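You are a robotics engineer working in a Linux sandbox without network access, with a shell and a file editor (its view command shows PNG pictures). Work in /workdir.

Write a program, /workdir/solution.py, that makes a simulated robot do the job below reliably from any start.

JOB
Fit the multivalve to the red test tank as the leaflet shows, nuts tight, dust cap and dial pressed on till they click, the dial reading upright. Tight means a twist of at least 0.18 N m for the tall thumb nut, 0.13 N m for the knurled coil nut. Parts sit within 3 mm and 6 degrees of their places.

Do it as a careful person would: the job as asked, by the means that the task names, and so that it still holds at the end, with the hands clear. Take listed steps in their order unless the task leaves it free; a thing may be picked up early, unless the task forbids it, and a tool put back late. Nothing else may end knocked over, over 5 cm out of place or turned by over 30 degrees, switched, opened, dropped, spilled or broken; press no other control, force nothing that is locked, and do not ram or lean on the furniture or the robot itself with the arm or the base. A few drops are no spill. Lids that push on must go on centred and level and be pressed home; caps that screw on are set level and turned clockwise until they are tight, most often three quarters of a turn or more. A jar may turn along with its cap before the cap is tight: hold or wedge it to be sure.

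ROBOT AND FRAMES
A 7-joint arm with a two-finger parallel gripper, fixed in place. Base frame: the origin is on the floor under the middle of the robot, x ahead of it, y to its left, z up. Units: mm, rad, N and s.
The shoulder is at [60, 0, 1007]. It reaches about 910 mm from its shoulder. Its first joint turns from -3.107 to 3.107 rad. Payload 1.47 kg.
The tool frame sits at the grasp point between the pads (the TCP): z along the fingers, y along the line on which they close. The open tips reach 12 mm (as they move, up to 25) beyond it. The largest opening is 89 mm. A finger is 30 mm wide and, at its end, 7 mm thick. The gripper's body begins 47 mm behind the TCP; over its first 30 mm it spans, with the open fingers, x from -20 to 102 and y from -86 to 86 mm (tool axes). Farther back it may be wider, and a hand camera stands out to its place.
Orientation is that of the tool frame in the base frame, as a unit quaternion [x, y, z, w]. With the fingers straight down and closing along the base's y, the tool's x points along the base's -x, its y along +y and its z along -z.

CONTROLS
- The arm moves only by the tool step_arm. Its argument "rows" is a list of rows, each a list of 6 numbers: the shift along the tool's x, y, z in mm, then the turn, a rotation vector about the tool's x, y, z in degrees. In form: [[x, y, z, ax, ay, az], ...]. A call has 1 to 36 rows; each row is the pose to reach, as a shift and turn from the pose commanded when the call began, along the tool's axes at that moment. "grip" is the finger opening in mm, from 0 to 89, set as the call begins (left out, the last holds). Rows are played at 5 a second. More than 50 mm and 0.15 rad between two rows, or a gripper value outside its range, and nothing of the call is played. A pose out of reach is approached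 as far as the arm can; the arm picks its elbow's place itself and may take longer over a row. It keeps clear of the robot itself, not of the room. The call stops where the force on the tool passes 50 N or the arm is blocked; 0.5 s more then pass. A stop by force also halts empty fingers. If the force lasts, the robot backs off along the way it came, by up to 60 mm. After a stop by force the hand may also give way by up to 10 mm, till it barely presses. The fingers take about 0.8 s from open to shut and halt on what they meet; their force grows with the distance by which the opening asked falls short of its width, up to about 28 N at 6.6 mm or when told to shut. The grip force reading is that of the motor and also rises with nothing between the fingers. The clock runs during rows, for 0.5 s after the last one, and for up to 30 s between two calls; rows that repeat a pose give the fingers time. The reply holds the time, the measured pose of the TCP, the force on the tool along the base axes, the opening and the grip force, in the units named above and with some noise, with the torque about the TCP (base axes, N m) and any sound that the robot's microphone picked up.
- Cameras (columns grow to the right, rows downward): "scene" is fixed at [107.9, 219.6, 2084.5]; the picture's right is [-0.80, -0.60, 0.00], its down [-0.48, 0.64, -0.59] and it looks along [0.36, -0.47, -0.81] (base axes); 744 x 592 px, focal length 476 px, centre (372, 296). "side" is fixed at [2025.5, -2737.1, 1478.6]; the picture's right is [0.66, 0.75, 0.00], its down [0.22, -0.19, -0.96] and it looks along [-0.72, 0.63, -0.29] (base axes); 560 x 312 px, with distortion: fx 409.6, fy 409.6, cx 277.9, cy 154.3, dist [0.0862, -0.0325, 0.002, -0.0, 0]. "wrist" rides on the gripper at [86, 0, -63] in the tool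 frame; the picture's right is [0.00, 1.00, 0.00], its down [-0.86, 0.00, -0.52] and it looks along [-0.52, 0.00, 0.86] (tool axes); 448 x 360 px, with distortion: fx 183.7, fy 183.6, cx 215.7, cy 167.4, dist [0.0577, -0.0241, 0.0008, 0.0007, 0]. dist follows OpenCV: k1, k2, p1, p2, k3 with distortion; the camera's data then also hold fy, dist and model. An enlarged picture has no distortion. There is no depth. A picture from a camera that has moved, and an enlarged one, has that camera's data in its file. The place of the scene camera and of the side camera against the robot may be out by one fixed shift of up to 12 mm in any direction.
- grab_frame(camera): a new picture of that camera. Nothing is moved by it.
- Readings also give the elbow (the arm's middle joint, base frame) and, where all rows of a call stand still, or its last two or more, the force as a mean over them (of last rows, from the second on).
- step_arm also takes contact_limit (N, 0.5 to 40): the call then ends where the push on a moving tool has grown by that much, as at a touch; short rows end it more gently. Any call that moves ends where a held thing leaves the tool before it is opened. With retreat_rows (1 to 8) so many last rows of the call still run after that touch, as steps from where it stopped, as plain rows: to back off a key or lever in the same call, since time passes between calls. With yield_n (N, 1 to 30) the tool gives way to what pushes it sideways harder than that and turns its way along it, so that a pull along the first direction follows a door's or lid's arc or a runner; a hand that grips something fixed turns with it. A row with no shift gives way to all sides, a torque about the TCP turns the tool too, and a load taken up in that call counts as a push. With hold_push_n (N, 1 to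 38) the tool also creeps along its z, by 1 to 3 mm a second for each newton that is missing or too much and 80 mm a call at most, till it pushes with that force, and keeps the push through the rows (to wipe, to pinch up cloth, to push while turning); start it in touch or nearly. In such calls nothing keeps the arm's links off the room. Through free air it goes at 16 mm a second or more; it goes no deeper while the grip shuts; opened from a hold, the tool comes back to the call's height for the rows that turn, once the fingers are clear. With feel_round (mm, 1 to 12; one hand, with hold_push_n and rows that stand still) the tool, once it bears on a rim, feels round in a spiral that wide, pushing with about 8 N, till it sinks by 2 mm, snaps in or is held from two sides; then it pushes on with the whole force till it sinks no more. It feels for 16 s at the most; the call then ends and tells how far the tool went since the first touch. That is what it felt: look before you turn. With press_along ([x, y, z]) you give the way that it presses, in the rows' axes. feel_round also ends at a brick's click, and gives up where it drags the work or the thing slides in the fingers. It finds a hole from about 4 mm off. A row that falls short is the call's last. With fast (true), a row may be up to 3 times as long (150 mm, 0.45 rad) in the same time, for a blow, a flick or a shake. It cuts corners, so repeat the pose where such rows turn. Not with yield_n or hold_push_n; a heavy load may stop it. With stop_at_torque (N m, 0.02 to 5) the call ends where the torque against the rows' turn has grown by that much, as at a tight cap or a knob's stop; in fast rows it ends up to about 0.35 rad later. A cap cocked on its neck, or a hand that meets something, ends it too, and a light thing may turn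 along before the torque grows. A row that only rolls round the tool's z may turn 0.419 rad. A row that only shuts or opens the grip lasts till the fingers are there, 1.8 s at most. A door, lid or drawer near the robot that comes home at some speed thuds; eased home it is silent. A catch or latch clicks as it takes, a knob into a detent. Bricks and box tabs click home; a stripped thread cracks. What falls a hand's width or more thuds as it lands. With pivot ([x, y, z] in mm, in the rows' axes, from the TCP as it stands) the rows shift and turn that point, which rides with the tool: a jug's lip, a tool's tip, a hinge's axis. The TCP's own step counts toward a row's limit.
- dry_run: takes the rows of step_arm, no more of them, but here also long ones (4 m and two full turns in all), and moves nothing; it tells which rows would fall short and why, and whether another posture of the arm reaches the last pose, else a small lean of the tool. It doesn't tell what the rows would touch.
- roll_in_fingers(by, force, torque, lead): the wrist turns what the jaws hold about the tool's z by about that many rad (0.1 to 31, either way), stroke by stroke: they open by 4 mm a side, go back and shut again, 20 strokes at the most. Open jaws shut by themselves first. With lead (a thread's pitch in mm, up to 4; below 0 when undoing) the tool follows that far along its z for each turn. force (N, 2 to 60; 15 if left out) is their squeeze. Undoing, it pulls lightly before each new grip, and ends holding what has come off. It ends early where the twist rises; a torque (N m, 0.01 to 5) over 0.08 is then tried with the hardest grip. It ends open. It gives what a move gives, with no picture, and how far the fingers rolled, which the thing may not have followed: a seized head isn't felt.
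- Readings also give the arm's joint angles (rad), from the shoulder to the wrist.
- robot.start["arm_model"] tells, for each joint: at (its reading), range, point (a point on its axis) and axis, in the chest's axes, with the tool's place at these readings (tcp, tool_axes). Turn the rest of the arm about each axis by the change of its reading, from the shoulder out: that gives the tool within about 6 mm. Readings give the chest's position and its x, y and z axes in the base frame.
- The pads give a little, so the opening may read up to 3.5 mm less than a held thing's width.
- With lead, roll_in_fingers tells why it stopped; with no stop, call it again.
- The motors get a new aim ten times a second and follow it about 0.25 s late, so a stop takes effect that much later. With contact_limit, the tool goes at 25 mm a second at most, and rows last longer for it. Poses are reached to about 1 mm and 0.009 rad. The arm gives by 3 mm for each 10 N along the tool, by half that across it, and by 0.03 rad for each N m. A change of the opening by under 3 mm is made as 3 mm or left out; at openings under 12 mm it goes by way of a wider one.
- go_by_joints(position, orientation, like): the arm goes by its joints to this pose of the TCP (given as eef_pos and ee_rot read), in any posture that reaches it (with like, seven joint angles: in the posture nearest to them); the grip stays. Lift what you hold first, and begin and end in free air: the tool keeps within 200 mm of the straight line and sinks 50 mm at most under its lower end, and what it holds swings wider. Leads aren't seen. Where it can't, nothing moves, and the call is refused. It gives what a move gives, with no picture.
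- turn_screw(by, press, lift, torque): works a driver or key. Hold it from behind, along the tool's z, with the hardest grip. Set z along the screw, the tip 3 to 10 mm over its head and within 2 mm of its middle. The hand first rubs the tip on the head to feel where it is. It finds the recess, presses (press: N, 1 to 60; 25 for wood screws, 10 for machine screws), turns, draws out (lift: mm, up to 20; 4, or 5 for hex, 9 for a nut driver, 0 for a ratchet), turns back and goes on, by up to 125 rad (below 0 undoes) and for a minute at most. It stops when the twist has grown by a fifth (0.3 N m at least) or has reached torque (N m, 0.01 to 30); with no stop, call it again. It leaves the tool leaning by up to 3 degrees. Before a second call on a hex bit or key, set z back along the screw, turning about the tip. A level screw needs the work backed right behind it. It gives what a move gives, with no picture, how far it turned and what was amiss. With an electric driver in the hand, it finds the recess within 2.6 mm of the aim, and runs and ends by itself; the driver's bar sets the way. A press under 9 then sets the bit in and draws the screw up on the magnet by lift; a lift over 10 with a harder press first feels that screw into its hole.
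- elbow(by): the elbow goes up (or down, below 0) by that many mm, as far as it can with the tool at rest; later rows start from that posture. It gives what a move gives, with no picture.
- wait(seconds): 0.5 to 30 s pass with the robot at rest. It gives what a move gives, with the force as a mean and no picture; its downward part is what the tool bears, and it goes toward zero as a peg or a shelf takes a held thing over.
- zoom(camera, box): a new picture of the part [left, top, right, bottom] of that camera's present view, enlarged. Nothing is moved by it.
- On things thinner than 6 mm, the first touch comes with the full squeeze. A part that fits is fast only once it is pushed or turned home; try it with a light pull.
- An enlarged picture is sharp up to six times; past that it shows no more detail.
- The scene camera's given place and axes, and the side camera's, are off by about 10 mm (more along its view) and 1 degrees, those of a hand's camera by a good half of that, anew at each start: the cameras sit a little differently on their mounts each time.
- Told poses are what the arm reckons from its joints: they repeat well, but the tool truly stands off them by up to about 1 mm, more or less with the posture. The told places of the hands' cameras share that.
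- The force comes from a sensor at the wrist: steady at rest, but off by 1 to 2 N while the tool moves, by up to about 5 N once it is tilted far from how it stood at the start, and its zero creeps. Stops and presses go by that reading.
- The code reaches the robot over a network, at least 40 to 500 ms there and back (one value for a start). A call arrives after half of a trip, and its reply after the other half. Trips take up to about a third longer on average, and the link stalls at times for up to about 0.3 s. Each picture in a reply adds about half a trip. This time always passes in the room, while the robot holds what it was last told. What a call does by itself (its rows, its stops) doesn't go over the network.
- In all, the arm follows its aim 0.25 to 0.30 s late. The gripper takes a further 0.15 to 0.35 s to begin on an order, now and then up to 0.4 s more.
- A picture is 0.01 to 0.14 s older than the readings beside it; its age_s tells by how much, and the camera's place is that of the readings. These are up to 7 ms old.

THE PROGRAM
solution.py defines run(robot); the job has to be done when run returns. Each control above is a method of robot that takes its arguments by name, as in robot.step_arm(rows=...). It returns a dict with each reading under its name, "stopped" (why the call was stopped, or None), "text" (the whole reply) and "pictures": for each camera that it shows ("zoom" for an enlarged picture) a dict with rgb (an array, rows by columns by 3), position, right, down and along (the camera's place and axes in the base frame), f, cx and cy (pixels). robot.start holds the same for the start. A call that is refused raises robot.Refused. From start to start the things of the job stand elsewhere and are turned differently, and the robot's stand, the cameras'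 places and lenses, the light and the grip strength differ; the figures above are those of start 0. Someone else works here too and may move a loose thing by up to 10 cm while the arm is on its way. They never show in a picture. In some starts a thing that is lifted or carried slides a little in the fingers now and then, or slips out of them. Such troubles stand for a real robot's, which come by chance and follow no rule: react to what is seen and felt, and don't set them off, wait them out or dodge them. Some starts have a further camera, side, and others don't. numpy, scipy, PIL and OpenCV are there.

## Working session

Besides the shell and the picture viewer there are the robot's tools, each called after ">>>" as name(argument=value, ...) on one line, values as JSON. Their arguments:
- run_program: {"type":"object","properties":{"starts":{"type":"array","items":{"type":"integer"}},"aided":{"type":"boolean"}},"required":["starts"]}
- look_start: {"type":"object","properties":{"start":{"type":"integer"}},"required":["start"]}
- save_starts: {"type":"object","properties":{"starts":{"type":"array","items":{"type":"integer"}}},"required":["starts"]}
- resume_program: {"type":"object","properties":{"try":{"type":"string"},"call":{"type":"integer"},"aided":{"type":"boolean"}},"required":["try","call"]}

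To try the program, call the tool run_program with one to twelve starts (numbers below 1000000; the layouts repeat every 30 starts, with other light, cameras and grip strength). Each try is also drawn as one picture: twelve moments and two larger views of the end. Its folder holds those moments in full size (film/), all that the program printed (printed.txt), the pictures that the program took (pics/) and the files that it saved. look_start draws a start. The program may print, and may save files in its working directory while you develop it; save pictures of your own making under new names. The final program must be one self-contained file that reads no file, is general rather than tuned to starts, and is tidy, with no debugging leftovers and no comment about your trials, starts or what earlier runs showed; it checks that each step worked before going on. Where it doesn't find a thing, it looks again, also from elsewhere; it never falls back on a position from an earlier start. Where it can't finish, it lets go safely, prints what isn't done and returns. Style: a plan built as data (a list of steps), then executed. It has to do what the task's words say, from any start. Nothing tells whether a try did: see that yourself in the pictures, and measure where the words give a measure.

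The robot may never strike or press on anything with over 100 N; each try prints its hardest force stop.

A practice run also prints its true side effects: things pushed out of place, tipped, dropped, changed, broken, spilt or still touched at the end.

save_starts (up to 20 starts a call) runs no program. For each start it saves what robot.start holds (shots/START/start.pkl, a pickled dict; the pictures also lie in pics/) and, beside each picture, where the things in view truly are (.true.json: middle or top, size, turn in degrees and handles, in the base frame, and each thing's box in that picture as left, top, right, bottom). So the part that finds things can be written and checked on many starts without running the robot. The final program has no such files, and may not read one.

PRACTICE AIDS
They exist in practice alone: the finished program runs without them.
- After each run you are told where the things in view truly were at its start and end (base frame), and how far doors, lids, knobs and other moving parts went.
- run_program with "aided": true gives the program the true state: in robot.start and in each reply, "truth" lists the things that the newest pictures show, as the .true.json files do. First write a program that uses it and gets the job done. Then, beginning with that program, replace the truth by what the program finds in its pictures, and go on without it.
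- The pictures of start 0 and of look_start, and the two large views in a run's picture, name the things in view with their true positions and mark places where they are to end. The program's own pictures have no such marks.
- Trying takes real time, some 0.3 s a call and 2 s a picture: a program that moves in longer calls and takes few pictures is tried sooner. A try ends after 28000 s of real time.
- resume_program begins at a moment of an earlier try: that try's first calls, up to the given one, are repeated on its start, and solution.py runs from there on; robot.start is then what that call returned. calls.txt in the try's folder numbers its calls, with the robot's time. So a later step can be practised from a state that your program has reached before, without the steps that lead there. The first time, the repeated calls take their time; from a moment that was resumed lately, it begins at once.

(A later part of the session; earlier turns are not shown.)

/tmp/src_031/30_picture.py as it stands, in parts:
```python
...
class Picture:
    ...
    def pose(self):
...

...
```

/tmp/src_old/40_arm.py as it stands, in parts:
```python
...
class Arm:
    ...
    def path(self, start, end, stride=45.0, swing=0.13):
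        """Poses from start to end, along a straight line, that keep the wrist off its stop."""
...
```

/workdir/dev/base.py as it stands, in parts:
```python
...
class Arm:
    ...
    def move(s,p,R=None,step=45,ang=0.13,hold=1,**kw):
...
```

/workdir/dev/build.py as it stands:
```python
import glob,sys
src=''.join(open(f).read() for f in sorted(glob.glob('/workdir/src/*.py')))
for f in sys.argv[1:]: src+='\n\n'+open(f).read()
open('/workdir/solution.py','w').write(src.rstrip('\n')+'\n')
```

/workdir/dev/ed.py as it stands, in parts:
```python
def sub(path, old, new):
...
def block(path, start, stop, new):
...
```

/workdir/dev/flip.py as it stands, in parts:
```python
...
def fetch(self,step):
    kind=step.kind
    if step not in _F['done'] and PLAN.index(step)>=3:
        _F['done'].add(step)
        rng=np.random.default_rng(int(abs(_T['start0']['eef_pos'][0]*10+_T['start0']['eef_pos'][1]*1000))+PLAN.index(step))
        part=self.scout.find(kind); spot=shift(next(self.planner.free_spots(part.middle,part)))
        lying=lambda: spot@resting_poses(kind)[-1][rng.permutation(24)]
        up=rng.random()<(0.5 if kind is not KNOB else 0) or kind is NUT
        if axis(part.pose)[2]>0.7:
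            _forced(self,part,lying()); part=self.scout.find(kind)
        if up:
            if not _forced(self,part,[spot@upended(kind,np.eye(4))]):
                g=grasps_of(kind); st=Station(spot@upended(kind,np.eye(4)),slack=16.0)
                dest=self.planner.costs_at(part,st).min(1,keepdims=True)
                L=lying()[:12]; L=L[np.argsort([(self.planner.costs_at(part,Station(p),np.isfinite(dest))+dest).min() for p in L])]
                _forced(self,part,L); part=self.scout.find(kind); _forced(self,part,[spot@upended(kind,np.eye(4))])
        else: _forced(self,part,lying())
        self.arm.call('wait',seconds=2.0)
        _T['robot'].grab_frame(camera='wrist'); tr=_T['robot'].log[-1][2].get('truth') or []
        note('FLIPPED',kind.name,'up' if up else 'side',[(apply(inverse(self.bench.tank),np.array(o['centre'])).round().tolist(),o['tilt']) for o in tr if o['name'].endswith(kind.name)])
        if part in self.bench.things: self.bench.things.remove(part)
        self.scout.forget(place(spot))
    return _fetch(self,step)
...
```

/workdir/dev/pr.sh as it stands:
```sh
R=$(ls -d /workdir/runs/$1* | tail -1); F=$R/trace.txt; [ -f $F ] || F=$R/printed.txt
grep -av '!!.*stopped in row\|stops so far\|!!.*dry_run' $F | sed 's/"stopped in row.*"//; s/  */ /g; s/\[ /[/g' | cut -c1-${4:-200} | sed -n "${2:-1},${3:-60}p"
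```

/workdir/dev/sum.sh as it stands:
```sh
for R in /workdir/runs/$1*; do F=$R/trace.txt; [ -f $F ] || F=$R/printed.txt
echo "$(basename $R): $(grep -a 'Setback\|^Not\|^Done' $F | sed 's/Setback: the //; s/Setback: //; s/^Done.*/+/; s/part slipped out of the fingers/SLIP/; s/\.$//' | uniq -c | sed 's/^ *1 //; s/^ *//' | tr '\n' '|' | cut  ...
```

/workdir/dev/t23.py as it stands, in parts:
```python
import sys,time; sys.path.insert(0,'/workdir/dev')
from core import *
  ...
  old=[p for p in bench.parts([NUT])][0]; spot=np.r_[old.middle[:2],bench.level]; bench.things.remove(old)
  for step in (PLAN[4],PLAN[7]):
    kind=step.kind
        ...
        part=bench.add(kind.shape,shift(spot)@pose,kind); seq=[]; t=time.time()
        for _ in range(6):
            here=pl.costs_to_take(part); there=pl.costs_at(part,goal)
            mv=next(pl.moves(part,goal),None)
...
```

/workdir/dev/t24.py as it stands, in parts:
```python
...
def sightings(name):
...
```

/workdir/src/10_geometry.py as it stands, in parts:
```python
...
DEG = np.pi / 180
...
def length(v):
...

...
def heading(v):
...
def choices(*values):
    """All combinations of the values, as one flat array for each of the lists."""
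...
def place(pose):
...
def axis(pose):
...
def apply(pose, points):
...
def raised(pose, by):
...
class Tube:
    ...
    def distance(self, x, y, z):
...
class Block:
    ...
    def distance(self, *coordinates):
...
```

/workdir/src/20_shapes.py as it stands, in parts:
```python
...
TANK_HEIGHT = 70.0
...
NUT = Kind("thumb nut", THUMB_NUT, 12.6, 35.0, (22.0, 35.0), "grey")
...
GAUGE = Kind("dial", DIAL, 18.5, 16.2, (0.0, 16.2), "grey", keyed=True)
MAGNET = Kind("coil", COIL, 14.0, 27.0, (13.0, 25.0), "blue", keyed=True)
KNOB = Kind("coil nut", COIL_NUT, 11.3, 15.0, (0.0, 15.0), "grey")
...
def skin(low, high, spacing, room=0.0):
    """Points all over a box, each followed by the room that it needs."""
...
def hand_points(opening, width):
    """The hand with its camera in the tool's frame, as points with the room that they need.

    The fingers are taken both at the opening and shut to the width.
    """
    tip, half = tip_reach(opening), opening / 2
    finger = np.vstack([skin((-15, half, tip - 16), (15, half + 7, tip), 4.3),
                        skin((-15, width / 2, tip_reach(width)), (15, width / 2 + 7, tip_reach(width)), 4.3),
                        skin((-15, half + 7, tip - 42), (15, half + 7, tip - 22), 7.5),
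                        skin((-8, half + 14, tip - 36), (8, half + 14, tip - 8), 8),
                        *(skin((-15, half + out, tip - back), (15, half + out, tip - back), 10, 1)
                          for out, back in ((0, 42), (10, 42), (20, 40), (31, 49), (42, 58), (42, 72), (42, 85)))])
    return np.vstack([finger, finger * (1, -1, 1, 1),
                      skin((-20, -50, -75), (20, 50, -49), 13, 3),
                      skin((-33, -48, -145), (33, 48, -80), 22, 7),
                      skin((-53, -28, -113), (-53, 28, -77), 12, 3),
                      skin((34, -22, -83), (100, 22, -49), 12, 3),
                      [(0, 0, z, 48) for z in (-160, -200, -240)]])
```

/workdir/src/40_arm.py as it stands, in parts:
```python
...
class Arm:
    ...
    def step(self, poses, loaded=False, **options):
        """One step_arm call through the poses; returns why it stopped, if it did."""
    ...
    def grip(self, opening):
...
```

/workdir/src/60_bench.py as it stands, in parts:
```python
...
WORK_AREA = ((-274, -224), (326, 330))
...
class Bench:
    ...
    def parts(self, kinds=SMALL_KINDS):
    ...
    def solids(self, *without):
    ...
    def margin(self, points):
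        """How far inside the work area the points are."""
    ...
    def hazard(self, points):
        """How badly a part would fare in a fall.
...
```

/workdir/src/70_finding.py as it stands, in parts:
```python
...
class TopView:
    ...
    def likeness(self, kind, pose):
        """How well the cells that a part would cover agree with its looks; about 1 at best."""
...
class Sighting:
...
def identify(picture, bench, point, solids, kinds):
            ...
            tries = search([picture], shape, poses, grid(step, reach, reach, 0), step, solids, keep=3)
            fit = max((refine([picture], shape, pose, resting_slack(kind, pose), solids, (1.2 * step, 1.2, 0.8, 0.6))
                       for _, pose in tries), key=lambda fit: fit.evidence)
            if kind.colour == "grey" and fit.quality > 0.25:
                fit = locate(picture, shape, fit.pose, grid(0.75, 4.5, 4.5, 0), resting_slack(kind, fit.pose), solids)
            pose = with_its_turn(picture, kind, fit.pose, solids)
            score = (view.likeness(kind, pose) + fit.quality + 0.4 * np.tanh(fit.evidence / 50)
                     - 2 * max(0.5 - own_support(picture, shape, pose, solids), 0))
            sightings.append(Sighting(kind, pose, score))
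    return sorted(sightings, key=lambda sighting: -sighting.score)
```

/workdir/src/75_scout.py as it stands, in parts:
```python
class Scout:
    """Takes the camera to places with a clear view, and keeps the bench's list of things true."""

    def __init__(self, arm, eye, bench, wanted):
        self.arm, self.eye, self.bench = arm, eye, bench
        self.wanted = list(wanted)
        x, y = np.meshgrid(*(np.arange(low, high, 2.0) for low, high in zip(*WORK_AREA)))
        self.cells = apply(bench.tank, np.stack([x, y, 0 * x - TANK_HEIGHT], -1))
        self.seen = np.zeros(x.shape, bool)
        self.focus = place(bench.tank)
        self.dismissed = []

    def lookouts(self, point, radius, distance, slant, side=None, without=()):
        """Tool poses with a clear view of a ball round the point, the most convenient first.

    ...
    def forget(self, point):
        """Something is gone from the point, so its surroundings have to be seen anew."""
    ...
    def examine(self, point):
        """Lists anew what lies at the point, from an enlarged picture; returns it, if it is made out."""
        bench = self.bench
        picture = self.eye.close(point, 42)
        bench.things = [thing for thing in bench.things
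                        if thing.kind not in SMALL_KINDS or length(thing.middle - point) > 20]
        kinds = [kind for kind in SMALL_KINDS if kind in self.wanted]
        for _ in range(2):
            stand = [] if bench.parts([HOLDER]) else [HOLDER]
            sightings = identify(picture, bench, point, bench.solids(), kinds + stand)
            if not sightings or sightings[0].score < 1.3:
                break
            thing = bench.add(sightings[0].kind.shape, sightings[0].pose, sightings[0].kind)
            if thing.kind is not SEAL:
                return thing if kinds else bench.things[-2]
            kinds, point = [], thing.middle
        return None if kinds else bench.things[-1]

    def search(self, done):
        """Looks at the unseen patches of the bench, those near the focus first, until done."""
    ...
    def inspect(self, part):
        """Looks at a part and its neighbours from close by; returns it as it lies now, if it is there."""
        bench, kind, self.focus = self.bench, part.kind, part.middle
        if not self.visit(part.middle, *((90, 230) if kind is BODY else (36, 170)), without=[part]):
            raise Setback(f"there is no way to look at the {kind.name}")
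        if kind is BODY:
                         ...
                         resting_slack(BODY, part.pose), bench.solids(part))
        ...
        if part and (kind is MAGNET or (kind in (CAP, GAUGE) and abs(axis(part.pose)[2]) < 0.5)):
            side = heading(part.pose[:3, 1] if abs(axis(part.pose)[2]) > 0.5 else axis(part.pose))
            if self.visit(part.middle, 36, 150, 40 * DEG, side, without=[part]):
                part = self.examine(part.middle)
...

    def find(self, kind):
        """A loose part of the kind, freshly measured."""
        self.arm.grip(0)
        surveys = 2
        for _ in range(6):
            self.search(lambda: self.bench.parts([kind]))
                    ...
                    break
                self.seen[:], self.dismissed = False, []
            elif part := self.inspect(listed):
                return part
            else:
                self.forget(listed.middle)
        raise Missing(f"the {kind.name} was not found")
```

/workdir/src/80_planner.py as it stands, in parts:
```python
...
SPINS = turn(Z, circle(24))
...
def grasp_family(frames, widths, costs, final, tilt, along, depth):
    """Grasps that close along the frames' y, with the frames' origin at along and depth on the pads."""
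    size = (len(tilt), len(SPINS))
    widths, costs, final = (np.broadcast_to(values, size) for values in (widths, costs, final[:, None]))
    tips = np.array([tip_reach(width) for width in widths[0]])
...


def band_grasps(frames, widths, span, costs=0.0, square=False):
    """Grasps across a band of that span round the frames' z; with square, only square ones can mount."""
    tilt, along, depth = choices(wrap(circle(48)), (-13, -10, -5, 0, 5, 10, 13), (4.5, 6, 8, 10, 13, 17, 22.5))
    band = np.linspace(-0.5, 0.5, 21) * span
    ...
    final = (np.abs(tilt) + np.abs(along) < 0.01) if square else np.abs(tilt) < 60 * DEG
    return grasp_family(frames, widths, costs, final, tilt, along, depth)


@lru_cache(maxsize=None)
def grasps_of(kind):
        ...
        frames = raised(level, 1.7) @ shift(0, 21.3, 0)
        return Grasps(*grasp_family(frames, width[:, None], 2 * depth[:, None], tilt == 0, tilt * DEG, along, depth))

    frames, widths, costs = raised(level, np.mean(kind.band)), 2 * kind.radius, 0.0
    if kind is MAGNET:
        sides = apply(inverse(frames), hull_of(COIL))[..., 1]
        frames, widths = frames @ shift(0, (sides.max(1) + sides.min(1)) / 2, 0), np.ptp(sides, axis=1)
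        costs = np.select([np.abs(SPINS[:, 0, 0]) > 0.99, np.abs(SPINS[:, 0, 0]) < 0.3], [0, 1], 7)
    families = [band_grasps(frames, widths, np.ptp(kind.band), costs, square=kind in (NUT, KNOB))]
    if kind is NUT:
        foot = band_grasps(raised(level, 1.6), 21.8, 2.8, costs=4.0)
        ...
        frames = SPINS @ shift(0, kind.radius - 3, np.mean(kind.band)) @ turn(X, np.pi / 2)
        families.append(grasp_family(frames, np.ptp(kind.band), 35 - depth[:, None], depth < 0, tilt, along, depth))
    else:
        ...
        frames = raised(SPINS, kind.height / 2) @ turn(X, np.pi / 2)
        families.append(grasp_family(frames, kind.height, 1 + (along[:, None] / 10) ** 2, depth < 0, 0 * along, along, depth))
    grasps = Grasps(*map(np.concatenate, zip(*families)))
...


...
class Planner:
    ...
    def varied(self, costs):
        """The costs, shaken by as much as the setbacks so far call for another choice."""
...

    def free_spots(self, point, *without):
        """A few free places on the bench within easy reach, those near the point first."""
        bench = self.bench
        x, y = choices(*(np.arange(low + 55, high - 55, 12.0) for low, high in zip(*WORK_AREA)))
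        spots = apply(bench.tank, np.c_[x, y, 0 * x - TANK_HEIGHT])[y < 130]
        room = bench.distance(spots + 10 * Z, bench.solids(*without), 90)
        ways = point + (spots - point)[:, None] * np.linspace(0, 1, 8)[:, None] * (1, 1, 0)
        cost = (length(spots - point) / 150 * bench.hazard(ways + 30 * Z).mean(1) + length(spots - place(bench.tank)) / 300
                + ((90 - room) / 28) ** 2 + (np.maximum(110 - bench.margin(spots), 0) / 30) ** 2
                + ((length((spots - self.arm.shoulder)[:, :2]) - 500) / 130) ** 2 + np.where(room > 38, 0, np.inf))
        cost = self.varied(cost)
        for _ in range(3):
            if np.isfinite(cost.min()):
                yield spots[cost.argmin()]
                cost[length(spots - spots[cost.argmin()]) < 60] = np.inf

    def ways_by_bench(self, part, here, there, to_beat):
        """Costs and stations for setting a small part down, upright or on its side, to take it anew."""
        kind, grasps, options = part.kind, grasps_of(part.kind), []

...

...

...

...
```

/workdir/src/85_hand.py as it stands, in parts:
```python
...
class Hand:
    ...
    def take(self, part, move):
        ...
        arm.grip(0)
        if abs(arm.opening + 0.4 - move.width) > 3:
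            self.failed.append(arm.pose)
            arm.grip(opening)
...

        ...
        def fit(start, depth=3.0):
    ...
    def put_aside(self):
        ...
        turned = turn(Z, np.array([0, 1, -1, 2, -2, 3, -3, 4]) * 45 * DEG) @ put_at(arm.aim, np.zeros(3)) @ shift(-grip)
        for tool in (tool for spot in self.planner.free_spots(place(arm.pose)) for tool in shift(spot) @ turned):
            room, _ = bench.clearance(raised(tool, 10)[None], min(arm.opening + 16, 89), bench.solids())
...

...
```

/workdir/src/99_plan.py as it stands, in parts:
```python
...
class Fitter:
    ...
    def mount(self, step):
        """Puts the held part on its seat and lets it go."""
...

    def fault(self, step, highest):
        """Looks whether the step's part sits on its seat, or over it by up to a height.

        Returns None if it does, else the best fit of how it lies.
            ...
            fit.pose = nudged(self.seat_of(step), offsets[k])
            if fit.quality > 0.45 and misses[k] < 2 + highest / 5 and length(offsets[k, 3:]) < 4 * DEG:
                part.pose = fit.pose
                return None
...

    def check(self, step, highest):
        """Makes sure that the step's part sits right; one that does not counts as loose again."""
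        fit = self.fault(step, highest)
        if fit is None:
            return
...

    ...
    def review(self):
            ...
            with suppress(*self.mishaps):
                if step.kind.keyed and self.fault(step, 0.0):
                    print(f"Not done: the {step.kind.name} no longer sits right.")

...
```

```bash
cd /workdir && sh dev/pr.sh 040_start73 1 1200 170 | sed -n '/FLIPPED dial/,/Done: dial/p' | grep -v 'visit\|push' | tail -22; echo; sh dev/pr.sh 040_start72 1 1200 170 | sed -n '/= coil on/,/Done: coil/p' | grep -v 'visit\|push' | tail -22;  sh dev/pr.sh 040_start72 1 1200 170 | tail -8; sh dev/pr.sh 040_start73 1 1200 170 | tail -12
```

```text
[595 t1345] reach_round q0.92 n181 [0.3 -0. 1. 0.2 -0.1 -0. ] TRUE-EST [0.2 0.5 0. ] tilt 90/90 yaw -0
[597 t1350] lower False left [0.01 0.32 0.3 ] dF [0. 0. 0.2]
[599 t1354] took 37.0
[603 t1365] in hand [-0.29 -0.48 -0.3 ] [1.98 -0. -1.52] q0.99 TRUE-EST [0.1 0.5 0.3] tilt 1/1 yaw -1
[603 t1365] base q0.75 n72 [0.87 0.37 0.03 0.01 -0. -0.08]
[608 t1371] trim [1.05 0.77 0.38 -0.09 -0.15 -0.16]
[609 t1372] lower True left [-0.39 2.64 15.96] dF [2.3 -4.5 -4.6]
[613 t1386] let go [-17, 0]
[614 t1386] base q0.82 n115 [0.96 0.48 -0.04 -0. 0.02 -0.03]
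[614 t1386] fault q1.00 n105 [0.1 -0.2 0.5 0.2 0.2 -0. ] TRUE-EST [0.1 0.8 0.2] tilt 0/0 yaw -4
[618 t1394] trim [-0.04 0.09 -0.17 0.02 0.16 0.11]
[619 t1396] lower True left [0.11 -0.08 4.48] dF [-0.1 -0.3 0.4]
 !! 623 step_arm ['heard: snap']
[626 t1404] base q0.76 n271 [0.28 0.46 0.19 -0.02 0.01 0.1 ]
[626 t1404] fault q0.98 n163 [0.5 -0.5 0.6 0.3 0.1 -0. ] TRUE-EST [0.6 0.8 -0.5] tilt 0/0 yaw -4
[629 t1409] base q0.83 n196 [0.4 0.54 -0.15 0.04 -0.01 0.07]
[629 t1409] fault q0.99 n186 [-0.1 -0.1 0.6 0.2 -0.3 -0. ] TRUE-EST [0.7 0. -0.2] tilt 0/1 yaw -4
[632 t1413] base q0.75 n254 [0.27 0.62 0.33 0.05 -0.05 0.07]
[632 t1413] fault q0.98 n186 [0.9 -0.1 0.6 0.1 0.3 -0. ] TRUE-EST [-0.1 0.7 -0.6] tilt 0/0 yaw -4
[635 t1419] base q0.78 n207 [1.07 0.14 0.17 0.04 0.02 -0.11]
[635 t1419] fault q0.99 n186 [0.3 0.7 0.2 -0.5 -0.3 0. ] TRUE-EST [-0.5 0.4 -0.2] tilt 0/1 yaw -4
Done: dial clicked on upright.

[729 t1523] see [-156, 36] [('coil', 1, 2.3), ('coil', 0, 1.74)]
[729 t1523] take coil [-158, 35] lean 0 w28 -> goal
[734 t1531] reach_round q0.81 n285 [-0.9 0.3 0.1 -0. -0.1 -0. ] TRUE-EST [0.9 0.2 0.8] tilt 0/0 yaw -1
[736 t1535] lower False left [-0.42 0.18 -0.27] dF [-0.2 -0.1 -0.2]
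[738 t1538] took 27.1
Setback: the part slipped out of the fingers.
[747 t1548] see [-98, 64] [('coil', 1, 2.01), ('coil', 0, 1.26)]
[756 t1554] see [-97, 66] [('coil', 1, 2.1), ('coil', 0, 1.34)]
[759 t1562] see [-97, 69] [('coil', 1, 2.2), ('coil', 0, 1.72)]
[759 t1562] take coil [-97, 67] lean 15 w32 -> goal
[764 t1574] reach_round q0.85 n243 [-0.4 0.5 0.2 0. -0.1 0. ] TRUE-EST [0.6 1.1 0.7] tilt 0/0 yaw -2
[766 t1578] lower False left [0.43 0.41 -0.33] dF [0. 0.1 0.3]
[768 t1581] took 31.9
[771 t1587] in hand [-0.41 -0.45 -0.38] [-0.02 1.71 -0.03] q0.85 TRUE-EST [0.6 0.9 -0. ] tilt 0/2 yaw -2
[771 t1587] base q0.76 n153 [-0.15 0.03 -0.01 -0.03 0. -0.15]
[774 t1591] trim [-0.2 0.21 0.06 -0.08 -0.15 0.1 ]
[775 t1594] lower True left [0.31 -0.71 12.52] dF [0.4 -0.8 -0.4]
[777 t1597] let go [21, 19]
[778 t1597] base q0.79 n121 [-0.69 0.05 0.27 -0.03 -0.02 0.02]
[778 t1597] fault q0.83 n218 [1.4 -0. 0.5 0. 1.3 -0.6] TRUE-EST [-0.3 0.5 -0.4] tilt 0/1 yaw -4
[778 t1597] plug q0.71 n41 -1.9999999999999964
Done: coil on its post.
[991 t1842] fault q0.84 n247 [0.8 0.1 0.7 -0.3 -0.2 -0.8] TRUE-EST [-0. 0.6 -0.1] tilt 0/0 yaw -5
[991 t1842] plug q0.67 n66 -6.000000000000001
[993 t1846] visit [21, 17] 170 True
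[994 t1846] base q0.69 n208 [0.3 0.33 -0.06 0. 0. -0.07]
[994 t1846] fault q0.90 n241 [0.6 -0.1 1. 0.3 -0.3 -0.6] TRUE-EST [-0.2 0.3 -0.6] tilt 0/1 yaw -4
[994 t1846] plug q0.75 n41 -3.000000000000005
[997 t1852] visit [0, 0] 300 True
[997 t1852] end real 2136
[963 t1958] visit [-17, 0] 170 True
[964 t1958] base q0.67 n176 [0.42 0.2 0.22 0.04 0.01 -0.23]
[964 t1958] fault q0.97 n185 [0.6 0.7 0.4 -0.5 -0.3 -0. ] TRUE-EST [-0.3 0.1 -0.4] tilt 0/0 yaw -4
[965 t1958] base q0.69 n206 [0.64 0.42 0.25 0.01 -0.03 0.18]
[965 t1958] fault q0.88 n248 [0.4 0.6 0.9 0.2 -0.2 -0.3] TRUE-EST [-0.9 0.7 -1. ] tilt 0/0 yaw 0
[965 t1958] plug q0.38 n28 -1.3588707765662176e-15
[967 t1962] visit [21, 17] 170 True
[968 t1962] base q0.79 n163 [0.66 0.53 0.01 -0.02 0.02 -0. ]
[968 t1962] fault q0.91 n242 [-0.4 0.2 1. 0.2 0. 0.3] TRUE-EST [-0.3 0.4 -0.9] tilt 0/0 yaw -0
[968 t1962] plug q0.85 n41 -0.9999999999999937
[971 t1968] visit [0, 0] 300 True
[971 t1968] end real 2132
```

```bash
cd /workdir && cat > /tmp/e.py <<'EOF'
import sys; sys.path.insert(0,'/workdir/dev')
from ed import *
P='src/20_shapes.py'
sub(P,'''                        *(skin((-15, half + out, tip - back), (15, half + out, tip - back), 10, 1)
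                          for out, back in ((0, 42), (10, 42), (20, 40), (31, 49), (42, 58), (42, 72), (42, 85)))])''',
'''                        *(skin((-15, half + out, tip - back), (15, half + out, tip - back), 10, max(out / 7 - 1.5, 1))
                          for out, back in ((0, 42), (10, 42), (20, 40), (31, 49), (42, 58), (42, 72), (42, 85)))])''')
P='src/70_finding.py'
sub(P,'''            sightings.append(Sighting(kind, pose, score))
''','''            if kind in (GAUGE, KNOB) and abs(axis(pose)[2]) < 0.5:
                # On their sides these show nothing telling but their outlines.
                score += np.clip(2.5 * (fit.quality - 0.68), -0.3, 0.3)
            sightings.append(Sighting(kind, pose, score))
''')
P='src/75_scout.py'
sub(P,'''        self.dismissed = []

''','''        self.dismissed = []
        self.least_score = SURE_SCORE

''')
sub(P,'''class Scout:
''','''SURE_SCORE = 1.3


class Scout:
''')
sub(P,"sightings[0].score < 1.3:","sightings[0].score < self.least_score:")
sub(P,'''            side = heading(part.pose[:3, 1] if abs(axis(part.pose)[2]) > 0.5 else axis(part.pose))
''','''            side = heading(part.pose[:3, 1] if kind is MAGNET else axis(part.pose))
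''')
sub(P,'''        """A loose part of the kind, freshly measured."""
        self.arm.grip(0)
        surveys = 2
''','''        """A loose part of the kind, freshly measured. Each new survey of the bench asks for less likeness."""
        self.arm.grip(0)
        self.least_score, surveys = SURE_SCORE, 3
''')
sub(P,'''        for _ in range(6):
            self.search(lambda: self.bench.parts([kind]))''','''        for _ in range(8):
            self.search(lambda: self.bench.parts([kind]))''')
sub(P,'''                self.seen[:], self.dismissed = False, []
''','''                self.seen[:], self.dismissed = False, []
                self.least_score -= 0.12
''')
sub(P,'''            elif part := self.inspect(listed):
                return part
            else:
                self.forget(listed.middle)
''','''            elif part := self.inspect(listed):
                return part
            else:
                self.forget(listed.middle)
                self.least_score -= 0.04
''')
P='src/80_planner.py'
sub(P,'''    frames, widths, costs = raised(level, np.mean(kind.band)), 2 * kind.radius, 0.0
''','''    frames, widths, costs, firm = raised(level, np.mean(kind.band)), 2 * kind.radius, 0.0, True
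''')
sub(P,'''        costs = np.select([np.abs(SPINS[:, 0, 0]) > 0.99, np.abs(SPINS[:, 0, 0]) < 0.3], [0, 1], 7)
    families = [band_grasps(frames, widths, np.ptp(kind.band), costs, square=kind in (NUT, KNOB))]
''','''        # A pad that meets the plug askew turns the coil.
        costs = np.select([np.abs(SPINS[:, 0, 0]) > 0.99, np.abs(SPINS[:, 0, 0]) < 0.3], [0, 1], 3)
        firm = costs < 3
    families = [band_grasps(frames, widths, np.ptp(kind.band), costs, firm, square=kind in (NUT, KNOB))]
''')
sub(P,'''def band_grasps(frames, widths, span, costs=0.0, square=False):
    """Grasps across a band of that span round the frames' z; with square, only square ones can mount."""
''','''def band_grasps(frames, widths, span, costs=0.0, firm=True, square=False):
    """Grasps across a band of that span round the frames' z.

    Only those at the firm spins can mount the part, and with square only those that are not tilted.
    """
''')
sub(P,'''    return grasp_family(frames, widths, costs, final, tilt, along, depth)


@lru''','''    return grasp_family(frames, widths, costs, final[:, None] & firm, tilt, along, depth)


@lru''')
sub(P,"for values in (widths, costs, final[:, None]))","for values in (widths, costs, final))")
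sub(P,"2 * depth[:, None], tilt == 0, tilt * DEG","2 * depth[:, None], tilt[:, None] == 0, tilt * DEG")
sub(P,"35 - depth[:, None], depth < 0, tilt","35 - depth[:, None], False, tilt")
sub(P,"** 2, depth < 0, 0 * along","** 2, False, 0 * along")
block(P,'    def free_spots(','    def ways_by_bench','''    def free_spots(self, point, *without):
        """Up to three free places on the bench within easy reach: two near the point, then the roomiest."""
        bench = self.bench
        x, y = choices(*(np.arange(low + 55, high - 55, 12.0) for low, high in zip(*WORK_AREA)))
        spots = apply(bench.tank, np.c_[x, y, 0 * x - TANK_HEIGHT])[y < 130]
        room = bench.distance(spots + 10 * Z, bench.solids(*without), 140)
        ways = point + (spots - point)[:, None] * np.linspace(0, 1, 8)[:, None] * (1, 1, 0)
        costs = self.varied((np.maximum(110 - bench.margin(spots), 0) / 30) ** 2 + np.where(room > 38, 0, np.inf)
                            + ((length((spots - self.arm.shoulder)[:, :2]) - 500) / 130) ** 2)
        near = (length(spots - point) / 150 * bench.hazard(ways + 30 * Z).mean(1)
                + length(spots - place(bench.tank)) / 300 + (np.maximum(90 - room, 0) / 28) ** 2)
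        found = []
        for wish in (near, near, ((140 - room) / 28) ** 2):
            if np.isfinite(costs.min()):
                found.append(spots[(costs + wish).argmin()])
                near[length(spots - found[-1]) < 60] = np.inf
        return found

''')
P='src/85_hand.py'
sub(P,"for spot in self.planner.free_spots(place(arm.pose)) for tool","for spot in self.planner.free_spots(place(arm.pose))[::-1] for tool")
sub(P,'''        if abs(arm.opening + 0.4 - move.width) > 3:
''','''        if not -(6 if kind is MAGNET else 3) < arm.opening + 0.4 - move.width < 3:
''')
P='src/99_plan.py'
sub(P,'''    def fault(self, step, highest):
        """Looks whether the step's part sits on its seat, or over it by up to a height.
''','''    def fault(self, step, highest, spin):
        """Looks whether the step's part sits on its seat, or over it by up to a height, turned by at most spin.
''')
sub(P,'''            if fit.quality > 0.45 and misses[k] < 2 + highest / 5 and length(offsets[k, 3:]) < 4 * DEG:
''','''            straight = length(offsets[k, 3:5]) < 4 * DEG and abs(offsets[k, 5]) < spin
            if fit.quality > 0.45 and misses[k] < 2 + highest / 5 and straight:
''')
sub(P,"        fit = self.fault(step, highest)\n","        fit = self.fault(step, highest, (5 if step.click and not highest else 3.2) * DEG)\n")
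sub(P,"self.fault(step, 0.0):","self.fault(step, 0.0, 5 * DEG):")
sub('dev/flip.py',"next(self.planner.free_spots(part.middle,part))","self.planner.free_spots(part.middle,part)[0]")
EOF
python3 /tmp/e.py; sed -i 's/for step in (PLAN\[4\],PLAN\[7\]):/for step in PLAN[3:]:/' dev/t23.py; python3 dev/t23.py 039_start63
```

```text
thumb nut [0. 0. 1.] [0. 1. 0.] ['goal l0'] 1s
thumb nut [ 0.  0. -1.] [0. 1. 0.] ['0 l45 w22 c4', '1 l53 w25 c1', 'goal l0'] 11s
thumb nut [1. 0. 0.] [0. 1. 0.] ['0 l0 w25 c0', '1 l53 w25 c1', 'goal l0'] 4s
thumb nut [0. 1. 0.] [-1.  0.  0.] ['1 l53 w25 c1', 'goal l0'] 2s
thumb nut [-1.  0.  0.] [-0. -1.  0.] ['0 l0 w25 c0', '1 l53 w25 c1', 'goal l0'] 5s
thumb nut [-0. -1.  0.] [ 1. -0.  0.] ['1 l53 w25 c1', 'goal l0'] 2s
dust cap [0. 0. 1.] [0. 1. 0.] ['goal l0'] 6s
dust cap [ 0.  0. -1.] [0. 1. 0.] ['0 l53 w22 c21', 'goal l53'] 12s
dust cap [1. 0. 0.] [0. 1. 0.] ['0 l0 w22 c0', 'goal l53'] 14s
dust cap [0. 1. 0.] [-1.  0.  0.] ['goal l53'] 6s
dust cap [-1.  0.  0.] [-0. -1.  0.] ['0 l0 w22 c0', 'goal l53'] 16s
dust cap [-0. -1.  0.] [ 1. -0.  0.] ['goal l53'] 7s
dial [0. 0. 1.] [0. 1. 0.] ['goal l0'] 4s
dial [ 0.  0. -1.] [0. 1. 0.] ['0 l53 w37 c10', '1 l38 w37 c13', 'goal l0'] 18s
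dial [1. 0. 0.] [0. 1. 0.] ['0 l0 w37 c0', '1 l38 w37 c13', 'goal l0'] 17s
dial [0. 1. 0.] [-1.  0.  0.] ['goal l53'] 7s
dial [-1.  0.  0.] [-0. -1.  0.] ['0 l8 w37 c1', 'goal l53'] 10s
dial [-0. -1.  0.] [ 1. -0.  0.] ['goal l53'] 5s
coil [0. 0. 1.] [0. 1. 0.] ['goal l0'] 2s
coil [1. 0. 0.] [0. 1. 0.] ['0 l0 w32 c0', '1 l53 w32 c1', 'goal l8'] 7s
coil [0. 1. 0.] [-1.  0.  0.] ['1 l53 w32 c1', 'goal l8'] 4s
coil [-1.  0.  0.] [-0. -1.  0.] ['0 l8 w32 c0', '1 l53 w32 c1', 'goal l8'] 7s
coil [-0. -1.  0.] [ 1. -0.  0.] ['1 l53 w32 c1', 'goal l8'] 4s
coil [ 0.  0. -1.] [0. 1. 0.] ['0 l53 w28 c17', '1 l53 w28 c1', 'goal l0'] 10s
coil [1. 0. 0.] [-0.  0.  1.] ['0 l0 w28 c0', '1 l53 w28 c1', 'goal l0'] 7s
coil [1. 0. 0.] [ 0.  0. -1.] ['0 l0 w28 c0', '1 l53 w28 c1', 'goal l0'] 13s
coil nut [0. 0. 1.] [0. 1. 0.] ['goal l0'] 1s
coil nut [1. 0. 0.] [0. 1. 0.] ['0 l0 w23 c0', '1 l38 w23 c26', 'goal l0'] 8s
coil nut [0. 1. 0.] [-1.  0.  0.] ['1 l38 w23 c26', 'goal l0'] 5s
coil nut [-1.  0.  0.] [-0. -1.  0.] ['0 l0 w23 c0', '1 l38 w23 c26', 'goal l0'] 7s
coil nut [-0. -1.  0.] [ 1. -0.  0.] ['1 l38 w23 c26', 'goal l0'] 4s
```

```bash
cd /workdir && sed -i "s/^DROPS=.*/DROPS=('thumb nut','dust cap','dial','coil','coil nut'); END=8/" dev/drop.py && sed -i "s/    if step not in _F\['done'\] and PLAN.index(step)>=3:/    if MODE=='flip' and step not in _F['done'] and PLAN.index(step)>=3:/; s/^MODE=.*/MODE='drop'/" dev/flip.py && python3 dev/build.py dev/rec.py dev/trace.py dev/drop.py dev/flip.py && python3 -c "import ast;ast.parse(open('solution.py').read())"
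```

```text
(no output)
```

>>> run_program(starts=[79,90,91,93,95,97,99,100], aided=true)

```text
start 79: the program ran to its end; ended at 4365 s after 2079 calls; force stops 1, the hardest at 78 N; side effects: mv coil nut on the floor; picture: runs/041_start79/film.png
truly, at the start (base frame, mm): seal ring middle [677.0, -158.0, 753.0], turned -47.0 degrees; multivalve middle [837.0, -88.0, 799.0], turned -45.0 degrees; valve coil middle [483.0, 3.0, 754.0], turned 72.0 degrees; tall thumb nut middle [700.0, 212.0, 753.0], turned 72.0 degrees; tall thumb nut middle [500.0, 113.0, 753.0], turned -35.0 degrees; dust cap middle [424.0, 145.0, 748.0], turned 103.0 degrees; level dial middle [379.0, 65.0, 748.0], turned -111.0 degrees; knurled coil nut middle [540.0, -44.0, 747.0], turned 128.0 degrees
truly, at the end (base frame, mm): seal ring middle [658.0, 35.0, 812.0], turned -51.0 degrees; multivalve middle [661.0, 32.0, 810.0], turned -45.0 degrees; valve coil middle [686.0, 34.0, 841.0], turned -32.0 degrees; tall thumb nut middle [707.0, -14.0, 838.0], turned -112.0 degrees; tall thumb nut middle [614.0, 79.0, 838.0], turned -53.0 degrees; dust cap middle [580.0, 42.0, 809.0], turned 19.0 degrees; level dial middle [646.0, 47.0, 844.0], turned -45.0 degrees; multivalve leaflet middle [903.0, 228.0, 873.0], turned -41.0 degrees
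Not done: dust cap clicked on
Not done: coil nut tight
Not done: the coil no longer sits right.

start 90: the program ran to its end; ended at 3830 s after 1971 calls; force stops 0; side effects: none; picture: runs/041_start90/film.png
truly, at the start (base frame, mm): seal ring middle [746.0, -152.0, 753.0], turned -45.0 degrees; multivalve middle [908.0, -88.0, 799.0], turned -45.0 degrees; valve coil middle [575.0, 217.0, 754.0], turned 79.0 degrees; tall thumb nut middle [773.0, -60.0, 753.0], turned 175.0 degrees; tall thumb nut middle [595.0, 118.0, 753.0], turned -162.0 degrees; dust cap middle [450.0, 61.0, 748.0], turned -84.0 degrees; level dial middle [644.0, 150.0, 748.0], turned 41.0 degrees; knurled coil nut middle [576.0, 6.0, 747.0], turned -159.0 degrees
truly, at the end (base frame, mm): multivalve middle [731.0, 33.0, 810.0], turned -45.0 degrees; valve coil middle [954.0, -48.0, 756.0], turned 170.0 degrees; tall thumb nut middle [773.0, -60.0, 753.0], turned 175.0 degrees; tall thumb nut middle [595.0, 118.0, 753.0], turned -162.0 degrees; dust cap middle [1402.0, -456.0, 751.0], turned -24.0 degrees; level dial middle [716.0, 47.0, 844.0], turned -45.0 degrees; knurled coil nut middle [576.0, 6.0, 747.0], turned -159.0 degrees; multivalve leaflet middle [965.0, 113.0, 873.0], turned -38.0 degrees
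Not done: first thumb nut tight
Not done: second thumb nut tight
Not done: dust cap clicked on
Not done: coil on its post
Not done: coil on its post, coil nut tight

start 91: the program ran to its end; ended at 2749 s after 1350 calls; force stops 2, the hardest at 144 N; side effects: mv dial on the floor; picture: runs/041_start91/film.png
truly, at the start (base frame, mm): seal ring middle [677.0, -79.0, 753.0], turned -36.0 degrees; multivalve middle [837.0, -17.0, 799.0], turned -45.0 degrees; valve coil middle [570.0, 202.0, 754.0], turned -118.0 degrees; tall thumb nut middle [603.0, 264.0, 753.0], turned -180.0 degrees; tall thumb nut middle [571.0, -66.0, 753.0], turned 98.0 degrees; dust cap middle [785.0, -73.0, 748.0], turned 60.0 degrees; level dial middle [513.0, 48.0, 748.0], turned 108.0 degrees; knurled coil nut middle [760.0, -173.0, 747.0], turned 81.0 degrees
truly, at the end (base frame, mm): seal ring middle [658.0, 106.0, 813.0], turned -39.0 degrees; multivalve middle [660.0, 103.0, 810.0], turned -45.0 degrees; valve coil middle [719.0, 269.0, 758.0], turned -86.0 degrees; tall thumb nut middle [614.0, 150.0, 838.0], turned -19.0 degrees; tall thumb nut middle [585.0, 169.0, 752.0], turned 133.0 degrees; level dial middle [1766.0, 869.0, 8.0], turned -27.0 degrees; knurled coil nut middle [760.0, -173.0, 747.0], turned 81.0 degrees; multivalve leaflet middle [899.0, 256.0, 873.0], turned -42.0 degrees
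Not done: second thumb nut tight
Not done: dust cap clicked on
Not done: dial clicked on upright
Not done: coil on its post
Not done: coil on its post, coil nut tight

start 93: the program ran to its end; ended at 2097 s after 1199 calls; force stops 0; side effects: none; picture: runs/041_start93/film.png
truly, at the start (base frame, mm): seal ring middle [675.0, -152.0, 753.0], turned -45.0 degrees; multivalve middle [837.0, -88.0, 799.0], turned -45.0 degrees; valve coil middle [670.0, 249.0, 754.0], turned 45.0 degrees; tall thumb nut middle [443.0, 142.0, 753.0], turned 20.0 degrees; tall thumb nut middle [452.0, 53.0, 753.0], turned -34.0 degrees; dust cap middle [605.0, 153.0, 748.0], turned 131.0 degrees; level dial middle [779.0, -173.0, 748.0], turned -137.0 degrees; knurled coil nut middle [516.0, 89.0, 747.0], turned 22.0 degrees
truly, at the end (base frame, mm): multivalve middle [661.0, 33.0, 810.0], turned -45.0 degrees; valve coil middle [740.0, -25.0, 756.0], turned -11.0 degrees; tall thumb nut middle [614.0, 79.0, 838.0], turned -143.0 degrees; tall thumb nut middle [707.0, -14.0, 838.0], turned -54.0 degrees; dust cap middle [655.0, 6.0, 840.0], turned 156.0 degrees; level dial middle [1077.0, -182.0, 759.0], turned 121.0 degrees; knurled coil nut middle [489.0, 87.0, 747.0], turned 47.0 degrees; multivalve leaflet middle [937.0, 162.0, 873.0], turned -39.0 degrees
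Not done: dial clicked on upright
Not done: coil on its post
Not done: coil on its post, coil nut tight

start 95: the program ran to its end; ended at 2183 s after 1103 calls; force stops 0; side effects: mv dial on the floor; picture: runs/041_start95/film.png
truly, at the start (base frame, mm): seal ring middle [677.0, 23.0, 753.0], turned -4.0 degrees; multivalve middle [754.0, 180.0, 799.0], turned 0.0 degrees; valve coil middle [574.0, 287.0, 754.0], turned -11.0 degrees; tall thumb nut middle [389.0, 243.0, 753.0], turned -124.0 degrees; tall thumb nut middle [600.0, -27.0, 753.0], turned -109.0 degrees; dust cap middle [764.0, -3.0, 748.0], turned -132.0 degrees; level dial middle [462.0, 9.0, 748.0], turned 16.0 degrees; knurled coil nut middle [410.0, 76.0, 747.0], turned 1.0 degrees; multivalve leaflet middle [550.0, 448.0, 873.0], turned -2.0 degrees
truly, at the end (base frame, mm): 
Not done: second thumb nut tight
Not done: dial clicked on upright
Not done: coil on its post
Not done: coil on its post, coil nut tight

start 97: the program ran to its end; ended at 2850 s after 1426 calls; force stops 0; side effects: none; picture: runs/041_start97/film.png
truly, at the start (base frame, mm): seal ring middle [585.0, 370.0, 753.0], turned 0.0 degrees; multivalve middle [654.0, 530.0, 799.0], turned 0.0 degrees; tall thumb nut middle [447.0, 591.0, 753.0], turned -1.0 degrees; tall thumb nut middle [305.0, 419.0, 753.0], turned -22.0 degrees; dust cap middle [243.0, 356.0, 748.0], turned -147.0 degrees; level dial middle [300.0, 488.0, 748.0], turned 7.0 degrees; knurled coil nut middle [252.0, 458.0, 747.0], turned 91.0 degrees
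truly, at the end (base frame, mm): multivalve middle [444.0, 490.0, 810.0], turned -1.0 degrees; valve coil middle [461.0, 509.0, 841.0], turned -5.0 degrees; tall thumb nut middle [247.0, 610.0, 752.0], turned -30.0 degrees; tall thumb nut middle [378.0, 490.0, 842.0], turned 131.0 degrees; dust cap middle [412.0, 418.0, 809.0], turned 165.0 degrees; level dial middle [423.0, 490.0, 844.0], turned 0.0 degrees; knurled coil nut middle [461.0, 507.0, 862.0], turned -21.0 degrees; multivalve leaflet middle [547.0, 786.0, 873.0], turned 5.0 degrees
Not done: first thumb nut tight
Not done: second thumb nut tight
Not done: dust cap clicked on

start 99: the program ran to its end; ended at 2124 s after 987 calls; force stops 0; side effects: none; picture: runs/041_start99/film.png
truly, at the start (base frame, mm): seal ring middle [635.0, 170.0, 753.0], turned 0.0 degrees; multivalve middle [704.0, 330.0, 799.0], turned 0.0 degrees; valve coil middle [381.0, 166.0, 754.0], turned -69.0 degrees; tall thumb nut middle [273.0, 169.0, 753.0], turned 69.0 degrees; tall thumb nut middle [496.0, 131.0, 753.0], turned -1.0 degrees; dust cap middle [600.0, 95.0, 748.0], turned 14.0 degrees; level dial middle [545.0, 381.0, 750.0], turned 133.0 degrees; knurled coil nut middle [543.0, 159.0, 747.0], turned -156.0 degrees; multivalve leaflet middle [556.0, 576.0, 873.0], turned 10.0 degrees
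truly, at the end (base frame, mm): seal ring middle [490.0, 290.0, 812.0], turned 4.0 degrees; multivalve middle [494.0, 291.0, 810.0], turned 0.0 degrees; valve coil middle [511.0, 310.0, 841.0], turned 0.0 degrees; tall thumb nut middle [428.0, 290.0, 838.0], turned 34.0 degrees; tall thumb nut middle [560.0, 290.0, 838.0], turned 127.0 degrees; dust cap middle [508.0, 268.0, 840.0], turned -154.0 degrees; level dial middle [393.0, 445.0, 759.0], turned 122.0 degrees; knurled coil nut middle [511.0, 308.0, 862.0], turned 43.0 degrees; multivalve leaflet middle [555.0, 577.0, 873.0], turned 10.0 degrees
Not done: dial clicked on upright
Not ok: ^^^^^
  File "solution.py", line 2246, in fault
    kind, part, best = step.kind, self.mounted[step], None
                                  ~~~~~~~~~~~~^^^^^^
KeyError: Step(name='dial clicked on upright', kind=Kind(name='dial', shape=(Tube(x=0, y=0, radius=18.5, low=0, high=6.5, bore=14.3, edges='sbB'), Tube(x=0, y=0, radius=18.5, low=6.5, high=15.3, bore=0.0, edges='s'), Tube(x=0, y=0, radius=16.8, low=15.3, high=16.2, bore=0.0, edges='t')), radius=18.5, height=16.2, band=(0.0, 16.2), colour='grey', keyed=True), seat=(-17.5, 0.0, 14.8), entry=5.6, rest=1.2, play=2.2, click=True, twist=0.0)

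start 100: the program ran to its end; ended at 2916 s after 1231 calls; force stops 0; side effects: none; picture: runs/041_start100/film.png
truly, at the start (base frame, mm): seal ring middle [425.0, 162.0, 753.0], turned -44.0 degrees; multivalve middle [590.0, 231.0, 799.0], turned -45.0 degrees; valve coil middle [228.0, 362.0, 754.0], turned -168.0 degrees; tall thumb nut middle [250.0, 435.0, 753.0], turned 175.0 degrees; tall thumb nut middle [549.0, 410.0, 753.0], turned -56.0 degrees; dust cap middle [369.0, 213.0, 748.0], turned -80.0 degrees; level dial middle [172.0, 420.0, 748.0], turned 39.0 degrees; knurled coil nut middle [349.0, 481.0, 747.0], turned 105.0 degrees; multivalve leaflet middle [623.0, 543.0, 873.0], turned -41.0 degrees
truly, at the end (base frame, mm): 
Not done: dust cap clicked on
Not done: coil nut tight
```

```bash
cd /workdir && ls && ls dev && sh dev/sum.sh 041 | head -80 && wc -l src/*.py
```

```text
dev
pics
runs
shots
solution.py
src
start0
base.py
boot.py
build.py
core.py
dr.py
drop.py
ed.py
flip.py
geom.py
geom14.pkl
geom14b.pkl
geom2.py
j.py
lib.py
lk.py
mont.py
ov.py
pics.py
pr.sh
rec.py
show.py
slips.py
sum.sh
t1.py
t10.py
t11.py
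t12.py
t2.py
t20.py
t21.py
t22.py
t23.py
t24.py
t25.py
t3.py
t4.py
t5.py
t6.py
t7.py
t8.py
t9.py
trace.py
x1.py
x10.py
x2.py
x3.py
x4.py
x5.py
x6.py
x7.py
x8.py
x9.py
y1.py
041_start100: 2 +|induced|2 +|dust cap is no longer where it was seen|induced|something is in the way to the dust cap|SLIP|there is no way to carry the dust cap|dust cap does not go on|there is no way to carry the dust cap|3 dust cap is no longer where it was seen|dust cap does not go on|there is no way to carry the dust cap|Not done: dust cap clicked on|induced|+|induced|+|induced|coil nut was not found|Not do [1231 t2916] end real 3900
041_start79: 2 +|induced|SLIP|2 +|induced|dust cap was not found|Not done: dust cap clicked on|induced|there is no way to carry the dial|SLIP|there is no way to carry the dial|+|induced|+|induced|coil nut did not come between the fingers|something is in the way to the coil nut|arm did not get through: stopped in row 8: the force on the tool passed its limit at 78 N (the readings are from after the stop); the c [2079 t4364] end real 5532
041_start90: 2 +|12 there is no way to take the thumb nut|Not done: first thumb nut tight|12 there is no way to take the thumb nut|Not done: second thumb nut tight|induced|2 there is no way to take the dust cap|dust cap is no longer where it was seen|dust cap did not come between the fingers|dust cap is no longer where it was seen|dust cap did not come between the fingers|2 dust cap is no longer where it was s [1971 t3830] end real 6109
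041_start91: 2 +|induced|+|there is no way to take the thumb nut|thumb nut was not found|Not done: second thumb nut tight|induced|3 SLIP|there is no way to take the dust cap|arm did not get through: stopped in row 8: the force on the tool passed its limit at 81 N (the readings are from after the stop); the commanded pose is now the measured one|there is no way to take the dust cap|SLIP|dust cap did not come be [1350 t2749] end real 5059
041_start93: 2 +|induced|2 +|induced|+|induced|dial was not found|Not done: dial clicked on upright|induced|11 there is no way to take the coil|Not done: coil on its post|Not done: coil on its post, coil nut tight| [1199 t2097] end real 3405
041_start95: 2 +|SLIP|induced|+|thumb nut was not found|Not done: second thumb nut tight|induced|there is no way to take the dust cap|+|induced|11 dial is no longer where it was seen|Not done: dial clicked on upright|induced|coil was not found|Not done: coil on its post|Not done: coil on its post, coil nut tight| [1103 t2183] end real 4474
041_start97: 2 +|induced|7 arm did not get through: it fell short|thumb nut has turned in the fingers|3 arm did not get through: it fell short|Not done: first thumb nut tight|thumb nut was not found|Not done: second thumb nut tight|induced|dust cap was not found|Not done: dust cap clicked on|induced|+|induced|+|induced|coil nut does not come down|+| [1426 t2850] end real 4234
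041_start99: 2 +|2 thumb nut is no longer where it was seen|induced|+|SLIP|+|induced|+|induced|dial was not found|Not done: dial clicked on upright|induced|SLIP|+|induced|+|Not ok: ^^^^^| [987 t2124] end real 3086
   258 src/10_geometry.py
   126 src/20_shapes.py
   247 src/30_picture.py
   230 src/40_arm.py
   142 src/50_eye.py
   150 src/60_bench.py
   264 src/70_finding.py
   219 src/75_scout.py
   236 src/80_planner.py
   186 src/85_hand.py
   370 src/99_plan.py
  2428 total
```

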